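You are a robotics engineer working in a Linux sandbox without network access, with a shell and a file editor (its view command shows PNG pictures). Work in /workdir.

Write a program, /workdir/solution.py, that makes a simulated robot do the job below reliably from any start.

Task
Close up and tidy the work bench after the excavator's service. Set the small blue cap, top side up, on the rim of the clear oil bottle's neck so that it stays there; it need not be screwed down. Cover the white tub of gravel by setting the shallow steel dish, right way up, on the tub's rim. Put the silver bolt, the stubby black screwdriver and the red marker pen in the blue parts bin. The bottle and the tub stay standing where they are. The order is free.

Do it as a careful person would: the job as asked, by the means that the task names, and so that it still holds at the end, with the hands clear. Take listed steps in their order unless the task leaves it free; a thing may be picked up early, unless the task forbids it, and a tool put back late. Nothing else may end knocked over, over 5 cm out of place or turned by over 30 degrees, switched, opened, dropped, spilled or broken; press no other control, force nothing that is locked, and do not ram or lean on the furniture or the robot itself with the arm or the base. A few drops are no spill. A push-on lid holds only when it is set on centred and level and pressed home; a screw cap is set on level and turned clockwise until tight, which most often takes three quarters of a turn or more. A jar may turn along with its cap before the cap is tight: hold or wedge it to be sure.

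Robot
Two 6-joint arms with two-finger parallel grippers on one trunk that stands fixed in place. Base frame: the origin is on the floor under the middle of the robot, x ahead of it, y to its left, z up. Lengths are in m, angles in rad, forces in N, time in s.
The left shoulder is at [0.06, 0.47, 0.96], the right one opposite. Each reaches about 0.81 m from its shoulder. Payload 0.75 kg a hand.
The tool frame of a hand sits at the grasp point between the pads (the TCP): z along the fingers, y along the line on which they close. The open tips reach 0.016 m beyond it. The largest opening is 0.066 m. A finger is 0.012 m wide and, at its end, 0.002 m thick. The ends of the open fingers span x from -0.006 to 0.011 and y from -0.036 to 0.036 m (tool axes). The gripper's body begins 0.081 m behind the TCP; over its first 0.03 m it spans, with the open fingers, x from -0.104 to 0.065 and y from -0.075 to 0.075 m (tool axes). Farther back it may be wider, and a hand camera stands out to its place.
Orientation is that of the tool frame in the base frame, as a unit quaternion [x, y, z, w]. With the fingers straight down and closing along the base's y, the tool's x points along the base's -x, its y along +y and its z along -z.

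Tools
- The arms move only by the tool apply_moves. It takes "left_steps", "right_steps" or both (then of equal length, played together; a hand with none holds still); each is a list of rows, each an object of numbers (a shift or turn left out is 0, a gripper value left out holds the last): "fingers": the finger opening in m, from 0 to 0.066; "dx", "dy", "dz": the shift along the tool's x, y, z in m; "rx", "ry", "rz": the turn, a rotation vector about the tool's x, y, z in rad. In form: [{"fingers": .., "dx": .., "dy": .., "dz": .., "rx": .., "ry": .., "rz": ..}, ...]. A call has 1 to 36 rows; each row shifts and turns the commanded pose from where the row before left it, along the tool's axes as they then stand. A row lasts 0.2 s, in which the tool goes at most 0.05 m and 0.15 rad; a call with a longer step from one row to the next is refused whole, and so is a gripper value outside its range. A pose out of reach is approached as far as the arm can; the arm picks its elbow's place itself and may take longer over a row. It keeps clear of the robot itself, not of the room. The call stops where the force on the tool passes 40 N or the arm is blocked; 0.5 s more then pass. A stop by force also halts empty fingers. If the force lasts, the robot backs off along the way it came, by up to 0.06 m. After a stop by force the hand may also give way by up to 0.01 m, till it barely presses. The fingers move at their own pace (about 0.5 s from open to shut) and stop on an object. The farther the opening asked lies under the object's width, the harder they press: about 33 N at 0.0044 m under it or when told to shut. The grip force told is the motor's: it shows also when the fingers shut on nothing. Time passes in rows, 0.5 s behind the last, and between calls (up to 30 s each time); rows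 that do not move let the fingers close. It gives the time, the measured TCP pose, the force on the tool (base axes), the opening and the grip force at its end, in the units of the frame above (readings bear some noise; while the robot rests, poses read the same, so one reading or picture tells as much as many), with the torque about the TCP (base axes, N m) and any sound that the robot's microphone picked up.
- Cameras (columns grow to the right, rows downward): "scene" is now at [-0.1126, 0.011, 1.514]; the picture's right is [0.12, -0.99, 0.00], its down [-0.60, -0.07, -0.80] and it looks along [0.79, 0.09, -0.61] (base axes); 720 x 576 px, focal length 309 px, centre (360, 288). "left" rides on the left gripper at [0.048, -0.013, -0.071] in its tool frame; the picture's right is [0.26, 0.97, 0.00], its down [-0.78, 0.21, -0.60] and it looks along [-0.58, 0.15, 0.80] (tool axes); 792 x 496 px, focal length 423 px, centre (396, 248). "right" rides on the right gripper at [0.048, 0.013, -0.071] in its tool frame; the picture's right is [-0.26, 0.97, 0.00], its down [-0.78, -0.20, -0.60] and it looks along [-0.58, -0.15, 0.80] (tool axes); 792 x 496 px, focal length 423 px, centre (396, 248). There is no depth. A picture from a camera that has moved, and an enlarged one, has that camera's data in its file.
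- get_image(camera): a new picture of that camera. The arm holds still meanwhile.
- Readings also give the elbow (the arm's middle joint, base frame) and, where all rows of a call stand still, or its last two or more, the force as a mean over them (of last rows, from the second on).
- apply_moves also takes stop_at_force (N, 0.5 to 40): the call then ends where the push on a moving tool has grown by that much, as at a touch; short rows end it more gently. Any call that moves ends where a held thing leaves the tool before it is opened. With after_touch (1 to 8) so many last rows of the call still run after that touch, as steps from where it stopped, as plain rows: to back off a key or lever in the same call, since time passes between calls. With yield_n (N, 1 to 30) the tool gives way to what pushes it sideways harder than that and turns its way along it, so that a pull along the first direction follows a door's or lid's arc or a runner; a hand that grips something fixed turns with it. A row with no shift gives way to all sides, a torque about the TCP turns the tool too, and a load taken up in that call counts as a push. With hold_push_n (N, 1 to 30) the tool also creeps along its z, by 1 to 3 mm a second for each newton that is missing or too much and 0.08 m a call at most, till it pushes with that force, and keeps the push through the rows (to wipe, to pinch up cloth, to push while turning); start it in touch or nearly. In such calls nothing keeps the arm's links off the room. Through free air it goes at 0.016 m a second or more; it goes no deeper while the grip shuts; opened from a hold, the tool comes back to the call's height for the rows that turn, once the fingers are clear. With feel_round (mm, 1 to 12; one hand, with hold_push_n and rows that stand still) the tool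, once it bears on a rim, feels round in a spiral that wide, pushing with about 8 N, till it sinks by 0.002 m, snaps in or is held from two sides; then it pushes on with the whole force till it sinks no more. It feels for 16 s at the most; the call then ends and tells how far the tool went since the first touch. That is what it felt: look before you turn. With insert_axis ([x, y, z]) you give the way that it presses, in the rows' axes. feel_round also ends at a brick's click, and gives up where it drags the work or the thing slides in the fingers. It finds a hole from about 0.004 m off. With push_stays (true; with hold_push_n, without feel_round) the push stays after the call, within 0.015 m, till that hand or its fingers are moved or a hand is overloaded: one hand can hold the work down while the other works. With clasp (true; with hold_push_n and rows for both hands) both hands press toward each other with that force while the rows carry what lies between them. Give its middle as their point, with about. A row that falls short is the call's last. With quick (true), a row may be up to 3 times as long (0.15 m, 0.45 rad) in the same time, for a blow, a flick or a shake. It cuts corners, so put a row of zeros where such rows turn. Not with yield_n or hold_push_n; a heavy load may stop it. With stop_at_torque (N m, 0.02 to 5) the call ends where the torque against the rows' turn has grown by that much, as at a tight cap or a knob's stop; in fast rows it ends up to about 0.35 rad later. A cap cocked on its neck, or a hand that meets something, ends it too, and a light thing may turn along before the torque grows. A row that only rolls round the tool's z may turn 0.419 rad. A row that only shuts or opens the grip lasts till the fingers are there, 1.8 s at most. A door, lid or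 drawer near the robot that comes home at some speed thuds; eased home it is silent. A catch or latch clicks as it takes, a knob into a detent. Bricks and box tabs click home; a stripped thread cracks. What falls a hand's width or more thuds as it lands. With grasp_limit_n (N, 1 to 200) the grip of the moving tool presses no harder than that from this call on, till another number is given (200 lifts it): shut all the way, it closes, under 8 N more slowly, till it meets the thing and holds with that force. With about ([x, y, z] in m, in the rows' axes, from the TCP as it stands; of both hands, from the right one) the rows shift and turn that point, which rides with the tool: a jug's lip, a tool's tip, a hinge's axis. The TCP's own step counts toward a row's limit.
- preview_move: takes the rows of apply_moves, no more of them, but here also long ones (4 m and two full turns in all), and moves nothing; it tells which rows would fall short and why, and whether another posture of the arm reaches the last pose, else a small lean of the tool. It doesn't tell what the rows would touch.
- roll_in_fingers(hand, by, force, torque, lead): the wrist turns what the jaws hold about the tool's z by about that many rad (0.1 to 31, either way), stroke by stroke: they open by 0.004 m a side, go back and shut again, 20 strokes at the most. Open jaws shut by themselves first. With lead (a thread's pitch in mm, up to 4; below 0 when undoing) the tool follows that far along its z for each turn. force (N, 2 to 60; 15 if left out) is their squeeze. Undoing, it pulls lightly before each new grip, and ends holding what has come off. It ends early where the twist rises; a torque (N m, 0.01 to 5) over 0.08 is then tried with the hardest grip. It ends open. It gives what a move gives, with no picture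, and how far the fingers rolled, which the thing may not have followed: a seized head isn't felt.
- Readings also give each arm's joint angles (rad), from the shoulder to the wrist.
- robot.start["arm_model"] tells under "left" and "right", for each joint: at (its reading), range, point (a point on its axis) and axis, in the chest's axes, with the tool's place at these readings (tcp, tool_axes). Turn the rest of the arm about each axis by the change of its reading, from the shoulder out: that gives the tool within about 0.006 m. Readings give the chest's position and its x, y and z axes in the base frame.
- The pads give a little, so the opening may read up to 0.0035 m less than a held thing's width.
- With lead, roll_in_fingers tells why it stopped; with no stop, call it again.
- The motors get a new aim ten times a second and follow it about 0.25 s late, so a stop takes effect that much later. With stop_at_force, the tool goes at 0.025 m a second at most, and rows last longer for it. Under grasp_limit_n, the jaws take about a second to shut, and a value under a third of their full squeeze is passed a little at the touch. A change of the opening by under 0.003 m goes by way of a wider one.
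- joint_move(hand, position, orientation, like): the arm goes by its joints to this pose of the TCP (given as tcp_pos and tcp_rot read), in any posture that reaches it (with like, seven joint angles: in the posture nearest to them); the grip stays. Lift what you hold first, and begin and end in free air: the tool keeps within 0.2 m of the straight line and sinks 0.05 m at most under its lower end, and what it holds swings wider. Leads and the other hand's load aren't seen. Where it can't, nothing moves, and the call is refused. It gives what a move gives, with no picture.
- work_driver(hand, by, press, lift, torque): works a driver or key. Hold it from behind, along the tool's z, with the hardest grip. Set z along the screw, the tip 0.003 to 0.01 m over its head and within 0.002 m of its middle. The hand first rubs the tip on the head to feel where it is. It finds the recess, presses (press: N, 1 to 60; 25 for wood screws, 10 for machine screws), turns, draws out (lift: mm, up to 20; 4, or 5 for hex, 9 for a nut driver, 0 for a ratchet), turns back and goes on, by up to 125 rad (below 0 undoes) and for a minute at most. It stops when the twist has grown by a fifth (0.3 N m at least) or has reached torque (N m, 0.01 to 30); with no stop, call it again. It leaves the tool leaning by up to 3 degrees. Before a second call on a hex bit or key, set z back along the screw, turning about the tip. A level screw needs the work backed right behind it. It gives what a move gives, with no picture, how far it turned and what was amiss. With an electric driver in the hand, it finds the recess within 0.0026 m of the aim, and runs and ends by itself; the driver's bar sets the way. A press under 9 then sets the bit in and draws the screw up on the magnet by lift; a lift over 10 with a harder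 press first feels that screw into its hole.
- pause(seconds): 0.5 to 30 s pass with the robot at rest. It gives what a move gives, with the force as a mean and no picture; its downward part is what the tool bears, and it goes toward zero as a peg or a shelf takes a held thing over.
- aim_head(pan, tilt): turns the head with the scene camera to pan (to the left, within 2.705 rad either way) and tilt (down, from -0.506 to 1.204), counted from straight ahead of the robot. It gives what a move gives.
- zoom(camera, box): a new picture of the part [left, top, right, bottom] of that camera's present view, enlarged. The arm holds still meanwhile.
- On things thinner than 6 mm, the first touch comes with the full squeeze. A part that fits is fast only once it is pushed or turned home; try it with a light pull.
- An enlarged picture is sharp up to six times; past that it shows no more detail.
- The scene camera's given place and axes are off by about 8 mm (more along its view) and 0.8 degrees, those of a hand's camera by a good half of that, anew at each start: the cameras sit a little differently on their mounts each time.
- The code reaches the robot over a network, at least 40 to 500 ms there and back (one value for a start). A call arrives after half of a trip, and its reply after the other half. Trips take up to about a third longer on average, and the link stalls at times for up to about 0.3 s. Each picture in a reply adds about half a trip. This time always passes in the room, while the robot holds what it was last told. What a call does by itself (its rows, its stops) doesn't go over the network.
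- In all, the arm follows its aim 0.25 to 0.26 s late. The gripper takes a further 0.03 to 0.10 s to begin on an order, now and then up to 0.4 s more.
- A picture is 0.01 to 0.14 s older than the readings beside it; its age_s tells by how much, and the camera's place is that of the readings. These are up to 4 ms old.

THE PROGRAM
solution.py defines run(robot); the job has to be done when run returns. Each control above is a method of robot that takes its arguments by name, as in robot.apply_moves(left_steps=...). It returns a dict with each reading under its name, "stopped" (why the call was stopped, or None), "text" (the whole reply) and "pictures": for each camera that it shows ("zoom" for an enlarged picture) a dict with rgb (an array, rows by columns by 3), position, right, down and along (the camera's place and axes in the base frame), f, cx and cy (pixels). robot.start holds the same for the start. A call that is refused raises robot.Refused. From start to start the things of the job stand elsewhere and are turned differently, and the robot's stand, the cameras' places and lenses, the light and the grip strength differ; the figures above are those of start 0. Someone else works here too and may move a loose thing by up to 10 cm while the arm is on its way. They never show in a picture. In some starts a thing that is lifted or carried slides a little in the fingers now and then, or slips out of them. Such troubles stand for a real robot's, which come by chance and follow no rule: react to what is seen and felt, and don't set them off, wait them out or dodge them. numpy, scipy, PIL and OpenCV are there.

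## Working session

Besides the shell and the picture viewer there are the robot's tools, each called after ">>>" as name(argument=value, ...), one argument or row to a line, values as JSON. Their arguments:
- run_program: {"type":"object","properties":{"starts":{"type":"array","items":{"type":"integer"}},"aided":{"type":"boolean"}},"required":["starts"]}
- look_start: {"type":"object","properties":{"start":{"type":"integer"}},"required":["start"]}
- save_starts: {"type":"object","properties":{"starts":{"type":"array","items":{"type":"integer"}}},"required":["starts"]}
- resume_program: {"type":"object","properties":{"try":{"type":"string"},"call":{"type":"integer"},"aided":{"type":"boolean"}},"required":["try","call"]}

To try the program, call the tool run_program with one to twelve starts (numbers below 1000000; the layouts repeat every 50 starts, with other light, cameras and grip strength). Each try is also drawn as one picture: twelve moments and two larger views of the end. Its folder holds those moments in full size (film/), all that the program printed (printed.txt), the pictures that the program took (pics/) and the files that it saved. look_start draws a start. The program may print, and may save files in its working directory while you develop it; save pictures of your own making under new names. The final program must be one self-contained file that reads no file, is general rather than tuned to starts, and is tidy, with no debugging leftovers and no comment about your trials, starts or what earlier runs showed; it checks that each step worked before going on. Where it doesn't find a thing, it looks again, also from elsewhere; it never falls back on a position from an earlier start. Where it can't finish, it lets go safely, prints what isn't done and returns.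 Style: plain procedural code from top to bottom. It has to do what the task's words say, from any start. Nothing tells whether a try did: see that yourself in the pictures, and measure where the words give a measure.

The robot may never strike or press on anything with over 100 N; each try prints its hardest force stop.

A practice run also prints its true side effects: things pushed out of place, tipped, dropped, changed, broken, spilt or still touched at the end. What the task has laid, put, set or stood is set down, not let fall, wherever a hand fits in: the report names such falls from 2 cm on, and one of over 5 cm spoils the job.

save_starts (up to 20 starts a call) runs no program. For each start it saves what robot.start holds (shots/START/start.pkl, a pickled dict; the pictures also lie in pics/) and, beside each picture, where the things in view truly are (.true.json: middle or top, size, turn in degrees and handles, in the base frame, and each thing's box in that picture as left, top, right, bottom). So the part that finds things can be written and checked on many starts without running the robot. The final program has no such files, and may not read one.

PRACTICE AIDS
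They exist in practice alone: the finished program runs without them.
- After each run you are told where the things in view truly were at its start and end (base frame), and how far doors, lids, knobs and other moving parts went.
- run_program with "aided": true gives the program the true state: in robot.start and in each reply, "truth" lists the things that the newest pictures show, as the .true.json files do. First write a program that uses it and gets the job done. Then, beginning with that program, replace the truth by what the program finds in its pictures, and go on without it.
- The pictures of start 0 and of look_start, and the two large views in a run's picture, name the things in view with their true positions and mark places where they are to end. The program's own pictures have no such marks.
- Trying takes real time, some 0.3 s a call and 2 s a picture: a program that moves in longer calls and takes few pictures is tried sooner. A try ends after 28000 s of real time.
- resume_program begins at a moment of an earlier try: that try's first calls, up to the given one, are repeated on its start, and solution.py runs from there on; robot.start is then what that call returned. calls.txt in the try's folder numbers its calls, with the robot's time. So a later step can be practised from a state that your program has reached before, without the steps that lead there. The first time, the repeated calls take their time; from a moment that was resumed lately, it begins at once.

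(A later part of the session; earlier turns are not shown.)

```bash
cd /workdir/dev; cat parts/00_head.py parts/10_geometry.py parts/20_arm.py
```

```text
"""Close up and tidy the work bench: cap on the bottle, dish on the tub, small things in the bin.

Poses are 4 x 4 matrices in the base frame; most helpers also take whole arrays of them.
"""
from itertools import product
from types import SimpleNamespace

import cv2
import numpy as np
from scipy import ndimage
from scipy.optimize import least_squares
from scipy.spatial import ConvexHull
from scipy.spatial.transform import Rotation

X, Y, Z = 0, 1, 2
HANDS = ("left", "right")
BENCH = 0.9
BENCH_SPAN = ((0.15, 0.85), (-0.75, 0.75))


class Setback(Exception):
    """A step did not go as planned; the text says how."""


# ---------------------------------------------------------------- geometry

def shift(x=0.0, y=0.0, z=0.0):
    offset = np.stack(np.broadcast_arrays(x, y, z), -1)
    pose = np.tile(np.eye(4), offset.shape[:-1] + (1, 1))
    pose[..., :3, 3] = offset
    return pose


def spin(axis, angle):
    i, j = (axis + 1) % 3, (axis + 2) % 3
    pose = np.tile(np.eye(4), np.shape(angle) + (1, 1))
    pose[..., i, i] = pose[..., j, j] = np.cos(angle)
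    pose[..., j, i] = np.sin(angle)
    pose[..., i, j] = -np.sin(angle)
    return pose


def make_pose(position, rotation):
    pose = shift(*np.moveaxis(np.asarray(position, float), -1, 0))
    pose[..., :3, :3] = rotation.as_matrix()
    return pose


def nudge(step):
    """The pose that shifts by step[:3] and turns by the rotation vector step[3:]."""
    step = np.asarray(step, float)
    return make_pose(step[..., :3], Rotation.from_rotvec(step[..., 3:]))


def step_between(start, end):
    """The inverse of nudge: what leads from one pose to the other, in the first one's axes."""
    change = np.linalg.inv(start) @ end
    return np.concatenate([change[..., :3, 3], Rotation.from_matrix(change[..., :3, :3]).as_rotvec()], -1)


def carried(pose, points):
    return points @ np.swapaxes(pose[..., :3, :3], -1, -2) + pose[..., None, :3, 3]


def length(vectors):
    return np.sqrt(np.sum(np.square(vectors), -1))


def lattice(*axes):
    return np.stack(np.meshgrid(*axes, indexing="ij"), -1)


def project(view, points):
    local = (points - view.pose[:3, 3]) @ view.pose[:3, :3]
    return view.centre + view.f * local[..., :2] / np.maximum(local[..., 2:], 1e-4)


def sight(view, pixels):
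    """The directions of pixels in the camera's own axes."""
    slope = (pixels - view.centre) / view.f
    return np.concatenate([slope, np.ones_like(slope[..., :1])], -1)


def meet_level(camera, directions, height):
    """Where lines of sight from a camera pose meet the level plane at this height."""
    origin = camera[..., None, :3, 3]
    along = carried(camera, directions) - origin
    return origin + along * (height - origin[..., 2:]) / np.minimum(along[..., 2:], -1e-3)


def sample(image, pixels):
    """An image's values at a list or a table of pixels; zero outside it."""
    pixels = np.clip(pixels, -9, 9999).astype(np.float32)
    if pixels.ndim == 2:
        return ndimage.map_coordinates(image, pixels.T[::-1], order=1)
    return cv2.remap(image, pixels[..., 0], pixels[..., 1], cv2.INTER_LINEAR)


def in_frame(view, pixels, margin=2):
    size = np.array(view.rgb.shape[1::-1])
    return np.all((pixels > margin) & (pixels < size - 1 - margin), -1)


# ---------------------------------------------------------------- the arms

SHOULDER = {"left": (0.06, 0.47, 0.96), "right": (0.06, -0.47, 0.96)}
UPPER_ARM, FOREARM, WRIST_TO_TCP = 0.30585, 0.300, 0.1997
JOINT_LOW = np.array([-1.6, -1.2, 0.0, -2.0, 0.3, -2.92])
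JOINT_HIGH = np.array([1.6, 1.36, 2.6, 2.0, 2.1, 2.92])
DOWN = spin(Y, np.pi)
FULL_GAP = 0.066
# Friction leaves a joint this far from its command after it has turned backward or forward.
JOINT_LAG = np.array([[2.5, 35, 13, 2.5, 5, 2.5], [-2.5, 3, -2, -2.5, 0, -2.5]]) / 1000


def arm_frames(hand, joints):
    """The poses of the elbow, the wrist and the tool."""
    waist, shoulder, elbow, twist, bend, roll = np.moveaxis(joints, -1, 0)
    upper = shift(*SHOULDER[hand]) @ spin(Z, waist) @ spin(Y, shoulder) @ shift(z=UPPER_ARM)
    fore = upper @ spin(Y, elbow) @ shift(z=FOREARM)
    return upper, fore, fore @ spin(Z, twist) @ spin(Y, bend) @ spin(Z, roll) @ shift(z=WRIST_TO_TCP)


def wrist_offset(hand, tool):
    return tool[..., :3, 3] - WRIST_TO_TCP * tool[..., :3, Z] - SHOULDER[hand]


def arm_joints(hand, tool):
    """The joint angles, elbow up, that bring the tool to this pose or as near as they can."""
    wrist = wrist_offset(hand, tool)
    cosine = (length(wrist) ** 2 - UPPER_ARM ** 2 - FOREARM ** 2) / (2 * UPPER_ARM * FOREARM)
    elbow = np.arccos(np.clip(cosine, -1, 1))
    shoulder = (np.arctan2(length(wrist[..., :2]), wrist[..., Z])
                - np.arctan2(FOREARM * np.sin(elbow), UPPER_ARM + FOREARM * np.cos(elbow)))
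    waist = np.arctan2(wrist[..., Y], wrist[..., X])
    rest = spin(Y, -shoulder - elbow) @ spin(Z, -waist) @ tool
    return np.stack([waist, shoulder, elbow, np.arctan2(rest[..., 1, 2], rest[..., 0, 2]),
                     np.arccos(np.clip(rest[..., 2, 2], -1, 1)),
                     np.arctan2(rest[..., 2, 1], -rest[..., 2, 0])], -1)


def true_tool(arm, joints):
    """Where the tool really is at these joint readings, by the arm's calibrated errors."""
    return shift(*arm.error[6:9]) @ arm_frames(arm.hand, joints + arm.error[:6])[2]


def joints_for(arm, tool):
    """The joint readings at which the tool really is at this pose."""
    return arm_joints(arm.hand, shift(*-arm.error[6:9]) @ tool) - arm.error[:6]


def tool_now(arm):
    return true_tool(arm, arm.joints)


def read_tool(reply, hand):
    return make_pose(reply[hand + "_tcp_pos"], Rotation.from_quat(reply[hand + "_tcp_rot"]))


def new_arm(hand, start):
    tool = read_tool(start, hand)
    joints = arm_joints(hand, tool)
    return SimpleNamespace(hand=hand, joints=joints, command=joints, lag=JOINT_LAG.copy(),
                           gap=start[hand + "_finger_gap"], error=np.zeros(15), sightings=[],
                           mount=np.linalg.inv(tool) @ new_view(start["pictures"][hand]).pose,
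                           bench=None, load=None, load_pose=None)


def play(world, arm, rows):
    """Send rows to one arm and take in the readings."""
    reply = world.robot.apply_moves(**{arm.hand + "_steps": rows})
    arm.joints = arm_joints(arm.hand, read_tool(reply, arm.hand))
    arm.gap = reply[arm.hand + "_finger_gap"]
    if reply["stopped"]:
        arm.command = arm.joints
        raise Setback(f"the {arm.hand} arm was stopped: {reply['stopped']}")


def follow(world, arm, path, speed=0.12, trust=1.0):
    """Move through these joint readings, leading each joint by its lag in its way of turning."""
    commands, heading, last = [arm.command], np.zeros(6), arm.joints
    for joints in path:
        heading = np.where(np.abs(joints - last) > 3e-4, np.sign(joints - last), heading)
        lead = arm.joints - arm.command
        lead = lead + trust * np.where(heading > 0, np.minimum(arm.lag[1] - lead, 0),
                                       np.maximum(arm.lag[0] - lead, 0) * (heading < 0))
        commands.append(joints - lead)
        last = joints
    commands = np.array(commands)
    tools = arm_frames(arm.hand, commands)[2]
    steps = step_between(tools[:-1], tools[1:])
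    sizes = [length(steps[:, :3]), 0.35 * length(steps[:, 3:]), 0.3 * length(np.diff(commands, axis=0))]
    travel = np.r_[0, np.cumsum(np.max(sizes, 0) + 1e-9)]
    count = int(travel[-1] / (0.2 * speed)) + 1
    shares = np.ones(count) if count < 4 else np.r_[0.3, 0.7, np.ones(count - 2), 0.7, 0.3]
    marks = np.r_[0, np.cumsum(shares)] * travel[-1] / count
    tools = arm_frames(arm.hand, np.stack([np.interp(marks, travel, column) for column in commands.T], -1))[2]
    rows = [dict(zip(("dx", "dy", "dz", "rx", "ry", "rz"), step))
            for step in step_between(tools[:-1], tools[1:]).tolist()]
    before = arm.joints
    for first in range(0, len(rows), 36):
        play(world, arm, rows[first:first + 36])
    arm.command = commands[-1]
    for joint in np.flatnonzero((heading != 0) & (np.abs(arm.joints - before) > 0.004)):
        side = int(heading[joint] > 0)
        usual = JOINT_LAG[side, joint]
        arm.lag[side, joint] = np.clip(arm.joints[joint] - arm.command[joint], usual - 0.015, usual + 0.015)


def straight(arm, start, end):
    """The joint readings along a straight line between two tool poses."""
    step = step_between(start, end)
    count = int(max(length(step[:3]) / 0.006, length(step[3:]) / 0.04)) + 1
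    return joints_for(arm, start @ nudge(np.linspace(0, 1, count + 1)[1:, None] * step))


def settle(world, arm, tool, within=0.0008):
    """Bring the tool to a pose close by, and correct it until the readings agree."""
    for attempt in range(5):
        miss = step_between(tool_now(arm), tool)
        if length(miss[:3]) < within and length(miss[3:]) < 0.02:
            return
        follow(world, arm, straight(arm, tool_now(arm), tool), 0.04, 0.9 if attempt else 1.0)


def set_fingers(world, arm, gap):
    play(world, arm, [{"fingers": float(gap)}])
```

```bash
cd /workdir/dev; cat parts/30_calib.py
```

```text
# ---------------------------------------------------------------- cameras and calibration
# The given places of the cameras and the arms' readings are off by up to centimetres. The cloudy
# pattern of the bench top is matched between the scene camera and the hand cameras, and those
# errors are solved for.

MAP_STEP = 0.0015
MAP_GRID = lattice(np.arange(0.15, 0.95, MAP_STEP), np.arange(-0.85, 0.85, MAP_STEP), BENCH)[:, :, 0]
PATCH = 12
MATCHES_KEPT = 48
SCENE_SPREAD = np.repeat([0.008, 0.014], 3)
# An arm's errors: six joint offsets, the shift of its base, the shift and turn of its camera.
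ARM_SPREAD = np.r_[0.012, 0.006, 0.006, np.repeat([0.035, 0.005], 3), 0.003, 0.003, 0.008, np.full(3, 0.006)]


def new_view(picture):
    axes = np.array([picture["right"], picture["down"], picture["along"]], float).T
    return SimpleNamespace(rgb=picture["rgb"], f=picture["f"], arm=None, bench=None,
                           centre=np.array([picture["cx"], picture["cy"]]) - 0.5,
                           pose=make_pose(picture["position"], Rotation.from_matrix(axes)))


def scene_camera(world):
    return world.scene_given @ nudge(world.scene_error)


def hand_camera(arm, joints):
    return true_tool(arm, joints) @ arm.mount @ nudge(arm.error[9:])


def shows_bench(view, points):
    near = length(points - view.pose[:3, 3]) < 3.5 * (view.pose[2, 3] - BENCH)
    return near & in_frame(view, project(view, points))


def bench_pattern(view, grid):
    """The fine pattern of the bare bench top at the grid's points, and where the view shows it."""
    bare = shows_bench(view, grid)
    blur = max(0.4 * view.f * MAP_STEP / np.median(length(grid[bare] - view.pose[:3, 3])), 0.3)
    colour = np.log(sample(cv2.GaussianBlur(view.rgb.astype(np.float32), (0, 0), blur), project(view, grid)) + 5)
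    light = colour.mean(-1)
    slope = np.hypot(*np.gradient(cv2.GaussianBlur(light, (0, 0), 1.0)))
    bare &= (light > np.log(50)) & (light < np.log(250)) & (slope < 0.02)
    bare &= np.abs(colour[..., 2] - colour[..., 0] - 0.1) < 0.35
    bare = cv2.erode(bare.astype(np.float32), np.ones((5, 5)))

    def local_mean(values, size):
        return cv2.GaussianBlur(values * bare, (0, 0), size) / (cv2.GaussianBlur(bare, (0, 0), size) + 1e-6)

    pattern = (local_mean(light, 0.8) - local_mean(light, 3)) * bare
    return pattern / (np.sqrt(local_mean(pattern ** 2, 5)) + 1e-3), bare


def peak_offset(before, peak, after):
    return 0.5 * (before - after) / np.minimum(before - 2 * peak + after, -1e-9)


def mapped_to_bench(world, points):
    """The map is drawn by the scene camera's given pose; this is where its points really lie."""
    return meet_level(scene_camera(world), carried(np.linalg.inv(world.scene_given), points), BENCH)


def match_bench(world, view, reach):
    """Lines of sight of a hand view, each with the point of the bench map that it shows."""
    shown = np.argwhere(shows_bench(view, mapped_to_bench(world, MAP_GRID[::8, ::8]))) * 8
    if len(shown) < 60:
        return None
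    low, high = shown.min(0), shown.max(0)
    grid = mapped_to_bench(world, MAP_GRID[low[0]:high[0] + 1, low[1]:high[1] + 1])
    pattern, bare = bench_pattern(view, grid)
    bench_map = np.pad(world.bench_map, reach)[low[0]:, low[1]:]
    stride = int(np.clip(np.sqrt(bare.sum() / 350), 5, 20))
    cover = cv2.blur(bare, (2 * PATCH, 2 * PATCH))[PATCH:-PATCH:stride, PATCH:-PATCH:stride]
    cells, found = [], []
    for i, j in np.argwhere(cover > 0.65) * stride:
        patch = pattern[i:i + 2 * PATCH, j:j + 2 * PATCH]
        area = bench_map[i:i + 2 * (PATCH + reach), j:j + 2 * (PATCH + reach)]
        score = cv2.matchTemplate(area, patch, cv2.TM_CCORR) / (np.sum(patch ** 2) + 1e-6)
        a, b = np.unravel_index(score.argmax(), score.shape)
        if score[a, b] > 0.3 and 0 < min(a, b) and max(a, b) < 2 * reach:
            cells.append((i + PATCH, j + PATCH))
            found.append((i + PATCH - reach + a + peak_offset(*score[a - 1:a + 2, b]),
                          j + PATCH - reach + b + peak_offset(*score[a, b - 1:b + 2])))
    if len(cells) < 20:
        return None
    cells, found = np.array(cells), np.array(found)
    agree = np.flatnonzero(cv2.findHomography(cells.astype(float), found, cv2.RANSAC, 1.5, maxIters=5000)[1])
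    if len(agree) < max(20, (0.5 if reach < PATCH else 0.12) * len(cells)):
        return None
    kept = agree[np.linspace(0, len(agree) - 1, MATCHES_KEPT).astype(int)]
    return SimpleNamespace(joints=view.joints, weight=min(np.sqrt(len(agree)) * stride / 140, 1),
                           directions=sight(view, project(view, grid[tuple(cells[kept].T)])),
                           points=MAP_GRID[low[0], low[1], :2] + found[kept] * MAP_STEP)


def calibrate(world, arms, with_scene=False):
    """Fit the errors of these arms, and maybe of the scene camera, to all bench matches so far."""
    data = [{key: np.array([vars(seen)[key] for seen in arm.sightings])
             for key in ("joints", "directions", "points", "weight")} for arm in arms]
    spread = np.concatenate([ARM_SPREAD] * len(arms) + [SCENE_SPREAD] * with_scene)

    def misfit(scaled):
        errors = scaled * spread
        if with_scene:
            world.scene_error = errors[-6:]
        parts = [scaled]
        for index, (arm, seen) in enumerate(zip(arms, data)):
            arm.error = errors[15 * index:15 * index + 15]
            points = meet_level(hand_camera(arm, seen["joints"]), seen["directions"], BENCH)
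            mapped = meet_level(world.scene_given, carried(np.linalg.inv(scene_camera(world)), points), BENCH)
            miss = (mapped[..., :2] - seen["points"]) / 0.001
            tamed = miss / (1 + length(miss)[..., None] ** 2) ** 0.25
            parts.append((tamed * seen["weight"][:, None, None]).ravel())
        return np.concatenate(parts)

    start = np.concatenate([arm.error for arm in arms] + [world.scene_error] * with_scene)
    misfit(least_squares(misfit, start / spread, ftol=1e-4, max_nfev=25).x)


def register(world, view, reach):
    """Match a hand view to the bench map and refine its arm's calibration by it."""
    view.pose = hand_camera(view.arm, view.joints)
    seen = match_bench(world, view, reach)
    if seen is not None:
        view.arm.sightings = [old for old in view.arm.sightings if old.joints is not view.joints] + [seen]
        calibrate(world, [view.arm])
        view.pose = hand_camera(view.arm, view.joints)


def bench_colour(view, usual=None):
    """The logarithm of the bench top's colour in this view. A camera's tint stays, its exposure varies."""
    points = MAP_GRID[100:400:4, 150:-150:4]
    colours = np.log(sample(view.rgb, project(view, points))[shows_bench(view, points)] + 8.0)
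    if usual is None:
        return np.median(colours[(np.ptp(colours, axis=1) < 0.45) & (colours.mean(1) > 4.2)], 0)
    excess = colours - usual
    excess = excess[(np.ptp(excess, axis=1) < 0.07) & (excess.mean(1) > -0.5)]
    return usual + (np.median(excess) if len(excess) > 100 else 0)


def postures(world):
    return {hand: (arm.joints, arm.gap) for hand, arm in world.arms.items()}


def hand_view(world, arm):
    view = new_view(world.robot.get_image(camera=arm.hand)["pictures"][arm.hand])
    view.joints = arm.joints = arm_joints(arm.hand, view.pose @ np.linalg.inv(arm.mount))
    view.arm, view.postures, view.pose = arm, postures(world), hand_camera(arm, view.joints)
    return view


def scene_view(world, box):
    view = new_view(world.robot.zoom(camera="scene", box=[float(side) for side in box])["pictures"]["zoom"])
    if world.scene_given is None:
        world.scene_given = view.pose
    view.postures, view.pose = postures(world), scene_camera(world)
    return view


def scene_close_up(world, points):
    """The scene camera's picture, enlarged as far as it still shows all these points."""
    whole = new_view(world.robot.start["pictures"]["scene"])
    whole.pose, size = scene_camera(world), np.array(whole.rgb.shape[1::-1])
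    pixels = project(whole, points)
    half = size / 2 * np.clip(np.max(np.ptp(pixels, axis=0) / size), 1 / 6, 1)
    middle = np.clip((pixels.min(0) + pixels.max(0)) / 2, half, size - half)
    return scene_view(world, np.r_[middle - half, middle + half])


def bench_view(world):
    """The whole bench from the scene camera, put together from six enlarged pictures."""
    rows, columns = world.robot.start["pictures"]["scene"]["rgb"].shape[:2]
    width, height = columns / 3, rows / 3
    tiles = [[scene_view(world, (i * width, (j + 0.5) * height, (i + 1) * width, (j + 1.5) * height))
              for i in range(3)] for j in range(2)]
    view = tiles[0][0]
    view.rgb = np.vstack([np.hstack([tile.rgb for tile in row]) for row in tiles])
    return view
```

```bash
cd /workdir/dev; cat parts/40_shapes.py parts/55_track.py
```

```text
# ---------------------------------------------------------------- shapes and clearances
# A thing's frame has z up. It lies in the middle of the underside, or for the three long things
# in the middle of the axis, with x along it.

CAP_RADIUS, CAP_HEIGHT = 0.017, 0.016
DISH_RADIUS, DISH_HEIGHT, DISH_FOOT, DISH_FLARE = 0.0747, 0.042, 0.01, 0.28
TUB_RADIUS, TUB_HEIGHT = 0.05825, 0.085
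BOTTLE_HEIGHT = 0.188
BIN_HALF, BIN_HEIGHT, BIN_FLOOR = np.array([0.117, 0.075]), 0.125, 0.005
# Upright prisms: middle along x, half length, half width, corner radius, top.
PRISMS = {"cap": [(0, CAP_RADIUS, CAP_RADIUS, CAP_RADIUS, CAP_HEIGHT)],
          "dish": [(0, DISH_RADIUS, DISH_RADIUS, DISH_RADIUS, DISH_HEIGHT)],
          "tub": [(0, TUB_RADIUS, TUB_RADIUS, TUB_RADIUS, TUB_HEIGHT)],
          "bottle": [(0, 0.034, 0.034, 0.034, 0.16), (0, 0.017, 0.017, 0.017, BOTTLE_HEIGHT)],
          "bin": [(0, *BIN_HALF, 0.003, BIN_HEIGHT)],
          "marker": [(0, 0.0675, 0.009, 0.003, 0.009)],
          "screwdriver": [(0.02, 0.0275, 0.004, 0.003, 0.003), (-0.0215, 0.0265, 0.018, 0.008, 0.017)],
          "bolt": [(0, 0.029, 0.007, 0.003, 0.008)]}
GOALS = {"marker": "bin", "screwdriver": "bin", "bolt": "bin", "dish": "tub", "cap": "bottle"}
SEAT_HEIGHT = {"tub": TUB_HEIGHT - DISH_FOOT, "bottle": BOTTLE_HEIGHT}
ROUND = ("cap", "dish", "tub", "bottle")
# How the long things lie on a level surface.
RESTING = {"marker": shift(z=0.009), "screwdriver": shift(z=0.013) @ spin(Y, 0.11), "bolt": shift(z=0.0073) @ spin(Y, 0.065)}


def ring(radius, height, count=24):
    return spin(Z, np.linspace(0, 2 * np.pi, count, endpoint=False))[:, :3, X] * radius + [0, 0, height]


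def rod(*sections):
    """Points round an axis along x, from pairs of place and radius."""
    return np.vstack([ring(radius, place, 8)[:, ::-1] for place, radius in sections])


def block(low, high, step=0.02):
    axes = [np.linspace(a, b, int(np.ceil((b - a) / step - 0.4)) + 1) for a, b in zip(low, high)]
    return lattice(*axes).reshape(-1, 3)


HULLS = {"cap": np.vstack([ring(CAP_RADIUS, 0, 8), ring(CAP_RADIUS, CAP_HEIGHT, 8)]),
         "dish": np.vstack([ring(0.045, 0, 12), ring(0.065, DISH_FOOT), ring(DISH_RADIUS, DISH_HEIGHT)]),
         "tub": np.vstack([ring(0.05, 0), ring(TUB_RADIUS, TUB_HEIGHT)]),
         "bottle": np.vstack([ring(0.033, 0), ring(0.033, 0.13), ring(0.014, BOTTLE_HEIGHT)]),
         "bin": block((*-BIN_HALF, 0), (*BIN_HALF, BIN_HEIGHT), 0.1),
         "marker": rod((-0.0675, 0.008), (-0.02, 0.0085), (0.02, 0.009), (0.0675, 0.009)),
         "screwdriver": rod((-0.0475, 0.012), (-0.04, 0.017), (-0.02, 0.017), (0.004, 0.014), (0.0475, 0.003)),
         "bolt": rod((-0.029, 0.009), (-0.022, 0.009), (0.029, 0.005))}
BIN_WALLS = [block((x, y, 0), (x + 0.077, y, BIN_HEIGHT), 0.1) for x in (-0.116, -0.039, 0.039) for y in (-0.073, 0.073)]
BIN_WALLS += [block((x, -0.073, 0), (x, 0.073, top), 0.1) for x, top in ((-0.115, BIN_HEIGHT), (0.112, 0.064))]
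PAD_MIDDLE, TIP = 0.0025, 0.016
FINGER = np.array([(x, y, z) for z in (TIP, 0.003, -0.012, -0.027, -0.042, -0.058)
                   for x in (np.interp(z, (-0.05, TIP), (-0.029, -0.004)), np.interp(z, (-0.05, TIP), (0.033, 0.009)))
                   for y in (0, np.interp(z, (-0.04, TIP), (0.027, 0.003)))])
HAND_PARTS = [block((-0.03, -0.075, -0.1), (0.03, 0.075, -0.073)),
              block((0.043, -0.03, -0.095), (0.065, 0.03, -0.068)),
              block((-0.104, -0.024, -0.141), (-0.052, 0.024, -0.1)),
              block((-0.028, -0.028, -0.22), (0.028, 0.028, -0.125), 0.045)]
LINK = np.vstack([ring(0.035, height, 4) for height in np.linspace(0.06 - FOREARM, 0, 6)])


def hand_points(gap):
    finger = FINGER + [0, gap / 2, 0]
    return np.vstack([finger, finger * [1, -1, 1], *HAND_PARTS])


def resting(name):
    return RESTING.get(name, np.eye(4))


def over_bin(world, poses):
    local = carried(np.linalg.inv(world.things["bin"]), poses[..., None, :3, 3])[..., 0, :2]
    return np.all(np.abs(local) < BIN_HALF, -1)


def edge_distance(beside, above):
    return np.sqrt(np.maximum(beside, 0) ** 2 + np.maximum(above, 0) ** 2) + np.minimum(np.maximum(beside, above), 0)


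def clearance(world, points, ignore, over):
    """The least distance of each row of points from the things; below zero inside one of them.

    The bin counts as solid, except for the rows that are over it: for those, all round it is wall."""
    points = np.moveaxis(points, -1, 0).astype(np.float32)
    low, high = points.min(1).T, points.max(1).T
    least = np.full(points.shape[1], 0.05)
    for name, pose in world.things.items():
        hull = carried(pose, HULLS[name])
        near = np.all((low < hull.max(0) + 0.05) & (high > hull.min(0) - 0.05), 1)
        if name in ignore or not near.any():
            continue
        back = np.linalg.inv(pose).astype(np.float32)
        x, y, z = np.tensordot(back[:3, :3], points[..., near], 1) + back[:3, 3, None, None]
        for middle, half_length, half_width, radius, top in np.float32(PRISMS[name]):
            beside = edge_distance(np.abs(x - middle) - half_length + radius, np.abs(y) - half_width + radius) - radius
            if name == "bin":
                inward = np.minimum(half_length - 0.012 - np.abs(x), half_width - 0.005 - np.abs(y))
                beside = np.where(over[:, None], inward - 0.02 * np.maximum(top - z, 0), beside)
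            least = np.minimum(least, edge_distance(beside, z - top).min(1))
    return least


def strains(world, arm, tools, gap, load=None, load_poses=None, ignore=(), room=0.02):
    """How hard each tool pose is in several respects: 0 is at ease, 1 is the limit."""
    joints = joints_for(arm, tools)
    reach = length(wrist_offset(arm.hand, shift(*-arm.error[6:9]) @ tools))
    points = np.concatenate([carried(tools, hand_points(gap)), carried(arm_frames(arm.hand, joints)[1], LINK)], 1)
    ignore, over = (load, *ignore), over_bin(world, tools)
    terms = [(reach - 0.545) / 0.048,
             1 - np.minimum(joints - JOINT_LOW, JOINT_HIGH - joints).min(-1) / 0.15,
             1 - (clearance(world, points, ignore, over) - 0.003) / room,
             1 - (points[:, 2 * len(FINGER):, Z].min(-1) - BENCH - 0.025) / 0.03]
    if load:
        terms.append(1 - clearance(world, carried(tools @ load_poses, HULLS[load]), ignore, over) / (0.6 * room))
    return np.maximum(np.stack(terms, -1), 0)


def cost_of(terms):
    return np.sum(np.minimum(terms, 1) ** 2 + 40 * np.maximum(terms - 1, 0), -1)


# ---------------------------------------------------------------- keeping track of the things
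# world.things holds the last known poses; world.lost names the things that are no longer there.

PASS_MARK = {"bin": 0.27, "tub": 0.17, "dish": 0.28, "bottle": 0.15, "cap": 0.4,
             "marker": 0.38, "screwdriver": 0.17, "bolt": 0.2}


def best_of(world, name, views, poses, spread):
    """The best of these poses after refining them, and its rating."""
    ratings = np.array([rating(world, name, views, pose)[0] for pose in poses])
    poses = [slide(world, name, views, pose, spread) for pose, mark in zip(poses, ratings) if mark > ratings.max() - 0.2]
    return max(((pose, rating(world, name, views, pose)[0]) for pose in poses), key=lambda pair: pair[1])


def settle_on(world, name, pose):
    """Take a thing's new pose; what is in the bin goes with it."""
    if name == "bin" and name in world.things:
        for other in [other for other in GOALS if other in world.things and in_bin(world, other)]:
            world.things[other] = pose @ np.linalg.inv(world.things[name]) @ world.things[other]
    world.things[name] = pose
    world.lost.discard(name)


def search(world, name, views):
    """Look for a thing all over the bench, in one view after the other, and check it against all."""
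    for view in views:
        poses = guesses(world, name, view, (0.5, 0.0), 1.0)
        if len(poses):
            pose, mark = best_of(world, name, views, poses, LOOKS[name].grain)
            if mark > PASS_MARK[name]:
                settle_on(world, name, pose)
                return


def track(world, name, views, closely):
    """Check that a thing is still in its place, or else follow it to a place near by."""
    old = world.things[name]
    mark, share = rating(world, name, views, old)
    hidden = share < 0.45
    if not closely and (hidden or mark > PASS_MARK[name] or in_bin(world, name)):
        return
    poses = [old] * (not hidden) + [pose for view in views for pose in guesses(world, name, view, old[:2, 3], 0.125)]
    pose, mark = best_of(world, name, views, poses, 0.7 * LOOKS[name].grain) if poses else (old, 0)
    if mark > PASS_MARK[name] + 0.2 * (hidden or length(pose[:3, 3] - old[:3, 3]) > 0.01) - 0.05:
        settle_on(world, name, pose)
    elif not hidden:
        world.lost.add(name)


def track_load(world, arm, views):
    """Measure how the held thing lies in the fingers; it may have shifted or swung."""
    name, tool = arm.load, tool_now(arm)
    spread = np.array([0.003, 0.001, 0.002, 0.05 if name == "dish" else 0.015, 0.08, 0.02])
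    pivot = np.linalg.inv(arm.load_pose) @ shift(x=PAD_MIDDLE, z=0.008)
    poses = [refine(world, name, views, tool @ arm.load_pose, spread * wider, pivot=pivot) for wider in (0.5, 2)]
    marks = [rating(world, name, views, pose)[0] for pose in poses]
    if max(marks) > 0.5 * PASS_MARK[name]:
        arm.load_pose = np.linalg.inv(tool) @ poses[int(marks[1] > marks[0] + 0.02)]
    world.things[name] = tool @ arm.load_pose


def look(world, arm, name):
    """Picture a thing from the hand and from the head, and bring all that is in sight up to date."""
    hand = hand_view(world, arm)
    register(world, hand, 8)
    if arm.load:
        world.things[arm.load] = tool_now(arm) @ arm.load_pose
    points = np.vstack([widened(carried(world.things[name], HULLS[name]), 0.11), widened(tool_now(arm)[None, :3, 3], 0.06)])
    views = [scene_close_up(world, points), hand]
    if arm.load:
        track_load(world, arm, views)
    for other in LOOKS:
        if other in world.things and other != arm.load and (other == name or other not in world.lost):
            track(world, other, views, other == name)
    if name in world.lost:
        raise Setback(f"the {name} is not where it was expected")


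def in_bin(world, name):
    pose = world.things[name]
    held = any(arm.load == name for arm in world.arms.values())
    return name != "bin" and not held and pose[2, 3] < BENCH + BIN_HEIGHT and over_bin(world, pose)


def seat_of(world, base):
    return shift(*world.things[base][:3, 3]) @ shift(z=SEAT_HEIGHT[base])


def is_done(world, name):
    base = GOALS[name]
    if name in world.lost or base in world.lost:
        return False
    if base == "bin":
        return in_bin(world, name)
    offset = world.things[name][:3, 3] - seat_of(world, base)[:3, 3]
    return length(offset) < (0.006 if name == "cap" else 0.012)
```

```bash
cd /workdir/dev; cat parts/50_see.py
```

```text
# ---------------------------------------------------------------- finding things in pictures
# A thing is known by its outline and by spots of colour, given here in millimetres. A guessed pose
# is scored by how well both fit a picture; parts that are hidden count neither for nor against it.

BLUE, OTHER, RED, AMBER, WHITE, DARK, GLINT, BLACK, PLAIN = range(2, 11)
UNDECIDED = 0.3


def hoop(height, radius, faces=(90, -90), count=20):
    """A round edge: points, tangents and the normals of its two faces, tilted up by these degrees."""
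    outward = ring(1, 0, count)
    normals = [outward * np.cos(tilt) + [0, 0, np.sin(tilt)] for tilt in np.radians(faces)]
    return np.stack([ring(radius / 1000, height / 1000, count), np.cross([0, 0, 1], outward), *normals], 1)


def crease(start, end, faces=((0, 0, 1), (0, 0, -1)), count=5):
    """A straight edge, in the same form as a hoop."""
    points = np.linspace(start, end, 2 * count + 1)[1::2] / 1000
    along = np.subtract(end, start) / length(np.subtract(end, start))
    return np.stack(np.broadcast_arrays(points, along, *np.array(faces)), 1)


def looks(grain, edges, flanks, spots, lying=False):
    """Flanks are (height, radius, height, radius, count). Spots are (colour, x, y, z, way toward the camera)."""
    sides = [(*point, (r1 - r0) / (h1 - h0)) for h0, r0, h1, r1, count in flanks
             for point in np.linspace((h0, r0), (h1, r1), count) / 1000]
    return SimpleNamespace(edges=np.vstack(edges).astype(np.float32), sides=np.float32(sides).reshape(-1, 3),
                           colours=np.array(spots)[:, 0].astype(int), spots=np.float32(spots)[:, 1:] / 1000,
                           grain=grain / 1000, frame=spin(Y, np.pi / 2 * lying))


def bin_looks(a=115.5, b=72.5, a0=112.5, b0=70.5, top=125):
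    down = (0, 0, -1)
    edges = [crease((-a, -b, top), (-a, b, top), count=9), crease((111, -60, 63.5), (111, 60, 63.5), count=9)]
    for side in (1, -1):
        edges += [crease((-a, side * b, top), (a, side * b, top), count=12),
                  crease((-a0, side * b0, 0), (a0, side * b0, 0), (down, (0, side, 0)), 8),
                  crease((side * a0, -b0, 0), (side * a0, b0, 0), (down, (side, 0, 0)))]
        edges += [crease((end * a0, side * b0, 0), (end * a, side * b, top), ((end, 0, 0), (0, side, 0)))
                  for end in (1, -1)]
    spots = [(BLUE, x, y, z, 0) for x in (-100, 0, 100) for y, z in ((-68, 110), (68, 110), (-60, 15), (60, 15))]
    return looks(8, edges, [], [(BLUE, 0, 0, 40, 0), (BLUE, -110, 0, 110, 0)] + spots)


TOP, BOTTOM, BAND = (0, 90), (0, -90), (0, 0)
LOOKS = {
    "bin": bin_looks(),
    "tub": looks(5, [hoop(85, 58.4, count=40), hoop(0, 49.7, BOTTOM, 24)], [(10, 51.3, 75, 57, 5)],
                 [(WHITE, 0, 0, *spot) for spot in ((70, 0), (25, 52), (55, 55), (80, -50))]),
    "dish": looks(5, [hoop(41.5, 74.9, count=48), hoop(14, 62.3, (155, 155), 28), hoop(5, 65.6, BOTTOM, 12)], [],
                  [(WHITE, 0, 0, *spot) for spot in ((30, 0), (14, -40), (30, -68), (42, 50))]
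                  + [(WHITE, *point, 0) for point in ring(55, 40, 4)]),
    "bottle": looks(3, [hoop(171.6, 17.1, count=24), hoop(188, 14, count=6), hoop(5, 33, BOTTOM, 12)],
                    [(15, 32.7, 110, 32.7, 6), (140, 28, 160, 18, 2)],
                    [(AMBER, 0, 0, *spot) for spot in ((100, 0), (90, -15), (12, 32))]
                    + [(BLUE, 0, 0, 171, 16), (BLUE, 0, 0, 171, 15)]),
    "cap": looks(3, [hoop(15.7, 16.6, TOP, 28), hoop(0, 16.5, BOTTOM, 28)], [(4, 17.2, 12, 17.2, 2)],
                 [(BLUE, 0, 0, 16, 0), (BLUE, 0, 0, 6, 16)] + [(BLUE, *point, 0) for point in ring(11, 16, 4)]
                 + [(OTHER, *point, 0) for point in ring(32, 8, 4)]),
    "marker": looks(4, [hoop(-67.5, 7.8, BOTTOM, 10), hoop(-59.7, 8.5, BAND, 10), hoop(18.8, 8.7, BAND, 10),
                        hoop(67.7, 7, TOP, 10)], [(-56, 8.5, 14, 8.5, 9), (26, 8.8, 62, 9.2, 5)],
                    [(WHITE, 0, 0, place, 8.5) for place in (0, -25, -50, 12)]
                    + [(RED, 0, 0, place, 8.5) for place in (-64, 26, 44, 60)], lying=True),
    "screwdriver": looks(3, [hoop(-43.2, 15, BAND, 14), hoop(3.1, 12.9, TOP, 14), hoop(32.4, 1.5, BAND, 4)],
                         [(-40, 17.6, -22, 17.5, 5), (-17, 16.5, -8, 14.2, 3), (9, 1.7, 30, 1.7, 4), (36, 2.2, 43, 1.6, 2)],
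                         [(DARK, 0, 0, place, 13) for place in (-4, -15, -26, -37)]
                         + [(GLINT, 0, 0, 19, 0), (GLINT, 0, 0, 28, 0), (BLACK, 0, 0, 39, 0)], lying=True),
    "bolt": looks(2.5, [hoop(-28.3, 8.4, BOTTOM, 12), hoop(-21.8, 8.4, TOP, 12), hoop(29.1, 4, TOP, 8)],
                  [(-16, 3.3, 25, 3.3, 9)],
                  [(GLINT, 0, 0, place, 0) for place in (0, -14, 12, 23)]
                  + [(PLAIN, 6, y, place, 0) for y, place in ((-17, 5), (17, 5), (0, 48), (0, -50))], lying=True)}


def ramp(values, low, high):
    return np.clip((values - low) / (high - low), 0, 1)


def screen(world, view, name):
    """For each pixel, how far away the nearest arm part or other thing is."""
    solids = [carried(pose, solid) for other, pose in world.things.items() if other != name
              for solid in (BIN_WALLS if other == "bin" else [HULLS[other]])]
    for hand, (joints, gap) in view.postures.items():
        arm = world.arms[hand]
        tool = true_tool(arm, joints)
        finger = FINGER + [0, gap / 2, 0]
        solids += [carried(tool, finger), carried(tool, finger * [1, -1, 1])]
        if arm is not view.arm:
            solids += [carried(tool, part) for part in HAND_PARTS]
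            solids += [carried(frame, LINK) for frame in arm_frames(hand, joints + arm.error[:6])[:2]]
    depth = np.full(view.rgb.shape[:2], 9, np.float32)
    for points in sorted(solids, key=lambda points: -length(points.mean(0) - view.pose[:3, 3])):
        ahead = points[(points - view.pose[:3, 3]) @ view.pose[:3, Z] > 0.004]
        if len(ahead) > 2:
            corners = np.clip(project(view, ahead), -9999, 9999).round().astype(np.int32)
            cv2.fillConvexPoly(depth, cv2.convexHull(corners), float(length(points.mean(0) - view.pose[:3, 3])))
    return cv2.copyMakeBorder(cv2.erode(depth, np.ones((3, 3)))[1:-1, 1:-1], 1, 1, 1, 1, cv2.BORDER_CONSTANT, value=0)


def window(world, view, name, points, grain):
    """The part of a view round these points at about a grain to the pixel, with maps of edges and colours."""
    distance = length(points - view.pose[:3, 3])
    ahead = (points - view.pose[:3, 3]) @ view.pose[:3, Z] > 0.3 * distance
    if not ahead.any():
        return None
    scale = min(np.median(distance[ahead]) / (view.f * grain), 1.0)
    pixels = project(view, points[ahead])
    low, high = np.clip([pixels.min(0) - 9 / scale, pixels.max(0) + 9 / scale], 0, view.rgb.shape[1::-1]).astype(int)
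    if np.min(high - low) * scale < 16:
        return None
    if view.bench is None:
        view.bench = bench_colour(view, view.arm.bench if view.arm else world.bench)
    part = SimpleNamespace(**vars(view))
    part.rgb = cv2.resize(view.rgb[low[1]:high[1], low[0]:high[0]], None, fx=scale, fy=scale, interpolation=cv2.INTER_AREA)
    part.f, part.centre = view.f * scale, (view.centre - low + 0.5) * scale - 0.5
    part.depth = screen(world, part, name)
    colour = np.log(cv2.GaussianBlur(part.rgb.astype(np.float32), (0, 0), 0.6) + 8) - np.float32(view.bench)
    across, down = cv2.Sobel(colour, -1, 1, 0) / 8, cv2.Sobel(colour, -1, 0, 1) / 8
    xx, yy, xy = (cv2.transform(term, np.ones((1, 3)) / 3) for term in (across * across, down * down, across * down))
    energy = xx + yy
    norm = np.sqrt((energy + 1e-7) * (cv2.dilate(energy, np.ones((5, 5))) + 0.025 ** 2))
    red, green, blue = cv2.split(colour)
    light, warmth = (red + green + blue) / 3, red - blue
    relief = light - cv2.GaussianBlur(light, (0, 0), max(4, 0.003 / grain))
    neutral = 1 - ramp(np.abs(warmth - 0.05), 0.17, 0.3)
    part.maps = {0: (xx - yy) / norm, 1: 2 * xy / norm,
                 BLUE: ramp(-warmth, 0.08, 0.3),
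                 OTHER: 1 - ramp(-warmth, 0.08, 0.3),
                 RED: ramp(red - np.maximum(green, blue), 0.2, 0.45),
                 AMBER: ramp(warmth, 0.12, 0.25) * (1 - ramp(red - green, 0.3, 0.45)),
                 WHITE: neutral * np.maximum(ramp(warmth, 0, 0.08) * ramp(light, -0.45, -0.2), ramp(light, 0.15, 0.35)),
                 DARK: neutral * ramp(warmth, 0, 0.08) * ramp(-light, 0.05, 0.25),
                 GLINT: neutral * ramp(relief, 0.03, 0.17),
                 BLACK: ramp(-relief, 0.08, 0.3),
                 PLAIN: 1 - ramp(np.sqrt(energy), 0.03, 0.08)}
    return part


def evidence(name, view, poses, edges=True):
    """How well each pose fits a window by colour and by outline (above 0 is in favour), and the share in sight."""
    model = LOOKS[name]
    local = (np.linalg.inv(view.pose) @ poses @ model.frame).astype(np.float32)
    eye = -np.einsum("nij,ni->nj", local[:, :3, :3], local[:, :3, 3])
    away = np.maximum(length(eye[:, :2]), 1e-3)[:, None, None]
    toward = eye[:, None] * np.float32([1, 1, 0]) / away

    def lookup(points):
        seen = carried(local, points)
        pixels = np.float32(view.centre) + np.float32(view.f) * seen[..., :2] / np.maximum(seen[..., 2:], 1e-3)
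        return seen, pixels, sample(view.depth, pixels) > length(seen)

    _, pixels, visible = lookup(model.spots[:, :3] + toward * model.spots[:, 3:])
    fit = np.zeros(visible.shape)
    for colour in set(model.colours):
        fit[:, model.colours == colour] = sample(view.maps[colour], pixels[:, model.colours == colour])
    colour_score = np.mean((fit - 0.5) * visible, 1)
    DEBUG[5:] = [pixels, fit, visible]
    if not edges:
        return colour_score, visible.mean(1), None
    points, tangents = (np.broadcast_to(model.edges[:, k], (len(poses), len(model.edges), 3)) for k in (0, 1))
    facing = np.maximum(*(eye @ model.edges[:, k].T - np.sum(model.edges[:, 0] * model.edges[:, k], 1)
                          for k in (2, 3))) > 0
    height, radius, slope = model.sides.T[..., None]
    lean = np.clip((radius + slope * (eye[:, None, 2:] - height)) / away, -1, 1)
    upward = np.float32([0, 0, 1])
    for side in (1, -1):
        outward = lean * toward + side * np.sqrt(1 - lean ** 2) * np.cross(upward, toward)
        points = np.concatenate([points, outward * radius + upward * height], 1)
        tangents = np.concatenate([tangents, outward * slope + upward], 1)
        facing = np.concatenate([facing, np.abs(lean[..., 0]) < 1], 1)
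    seen, pixels, visible = lookup(points)
    tangents = tangents @ np.swapaxes(local[:, :3, :3], 1, 2)
    u, v = (tangents[..., k] * seen[..., Z] - tangents[..., Z] * seen[..., k] for k in (X, Y))
    fit = -(sample(view.maps[0], pixels) * (u * u - v * v) + sample(view.maps[1], pixels) * 2 * u * v) / (u * u + v * v + 1e-12)
    share = (visible & facing) / np.maximum(facing.sum(1, keepdims=True), 1)
    DEBUG[:5] = [pixels, 0, fit, visible & facing, points]
    return colour_score, share.sum(1), np.sum((np.maximum(fit, 0) - UNDECIDED) * share, 1)


DEBUG = [0] * 8


def widened(points, margin):
    return (points[:, None] + margin * np.vstack([np.eye(3), -np.eye(3)[:2]])).reshape(-1, 3)


def windows(world, views, name, pose, margin, grain):
    points = widened(carried(pose, HULLS[name]), margin)
    return [part for part in (window(world, view, name, points, grain) for view in views) if part]


def score(name, parts, poses):
    total = np.zeros(len(poses))
    for part in parts:
        colour, _, outline = evidence(name, part, poses)
        total += outline + 0.5 * colour
    return total


def refine(world, name, views, pose, spread, grains=(0.003, 0.0015, 0.0008), pivot=np.eye(4)):
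    """The best pose near this one; spread is how far it may be off, in the axes of the pivot."""
    spread = np.array(spread, float)
    step, width = np.zeros(6), spread.copy()
    back = np.linalg.inv(pivot)
    for grain in grains:
        parts = windows(world, views, name, pose @ pivot @ nudge(step) @ back, 0.005 + 3 * width[:3].max(), grain)
        for _ in range(3):
            steps = step + width * world.random.normal(size=(160, 6)) * (np.arange(160) > 0)[:, None]
            fit = score(name, parts, pose @ pivot @ nudge(steps) @ back)
            fit -= 0.004 * np.sum((steps / (spread + 1e-9)) ** 2, 1)
            best = steps[np.argsort(-fit)[:12]]
            step, width = best[:4].mean(0), 0.7 * best.std(0) + 0.3 * width
    return pose @ pivot @ nudge(step) @ back


def rating(world, name, views, pose):
    """How well a pose fits what is in sight of the thing, and how many whole views that amounts to."""
    total = share = 0.0
    for part in windows(world, views, name, pose, 0.02, LOOKS[name].grain / 3):
        colour, seen, outline = evidence(name, part, pose[None])
        total, share = total + outline[0] + 0.5 * colour[0], share + seen[0]
    return total / max(share, 0.5), share


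def level_spread(name, spread):
    return spread * np.array([1, 1, 0, 0, 0, (name not in ROUND) / HULLS[name][:, X].max()])


def slide(world, name, views, pose, spread):
    """Refine the pose of a thing that lies or stands still: it can only shift sideways and turn."""
    grain = LOOKS[name].grain
    grains = [max(spread, grain / 2), max(spread / 2, grain / 3), grain / 4]
    return refine(world, name, views, pose, level_spread(name, spread), grains, np.linalg.inv(resting(name)))


def support(world, places):
    """The height of what a small thing would lie on at these places."""
    if "bin" not in world.things:
        return np.full(len(places), BENCH)
    return BENCH + BIN_FLOOR * over_bin(world, shift(*places.T))


def distinct(poses, apart, count):
    """The first few poses that differ from each other in place or heading."""
    kept = []
    while len(poses) and len(kept) < count:
        kept.append(poses[0])
        poses = poses[(length(poses[:, :3, 3] - poses[0, :3, 3]) > apart) | (poses[:, :3, X] @ poses[0, :3, X] < 0.8)]
    return np.array(kept)


def guesses(world, name, view, around, reach):
    """The few poses within reach of a point that fit this view best."""
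    model, step, size = LOOKS[name], 1.3 * LOOKS[name].grain, HULLS[name].max(0)
    places = lattice(*(np.arange(max(middle - reach, low), min(middle + reach, high), step)
                       for middle, (low, high) in zip(around, BENCH_SPAN)), BENCH).reshape(-1, 3)
    places = places[shows_bench(view, places)]
    coarse, fine = (window(world, view, name, widened(places[::11], size.max()), grain)
                    for grain in (model.grain, model.grain / 2))
    if coarse is None:
        return []
    if name in GOALS:
        places[:, Z] = support(world, places)
    keys = places + carried(resting(name) @ model.frame, model.spots[:1, :3])
    pixels = project(coarse, keys)
    places = places[(sample(coarse.maps[model.colours[0]], pixels) > 0.3)
                    & (sample(coarse.depth, pixels) > length(keys - view.pose[:3, 3]))]
    if not len(places):
        return []
    turns = 1 if name in ROUND else int(4 * size[X] / model.grain)
    poses = shift(*places.T)[:, None] @ (spin(Z, np.arange(turns) * 2 * np.pi / turns) @ resting(name))
    poses = poses.reshape(-1, 4, 4)
    colours = [evidence(name, coarse, batch, False)[0] for batch in np.array_split(poses, len(poses) // 20000 + 1)]
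    poses = poses[np.argsort(-np.concatenate(colours))[:8000]]
    poses = distinct(poses[np.argsort(-score(name, [coarse], poses))], 2 * step, 100)
    jitter = world.random.normal(size=(60, 6)) * level_spread(name, 0.6 * step)
    poses = (poses[:, None] @ (np.linalg.inv(resting(name)) @ nudge(jitter) @ resting(name))).reshape(-1, 4, 4)
    return distinct(poses[np.argsort(-score(name, [fine], poses))], 4 * step, 3)
```

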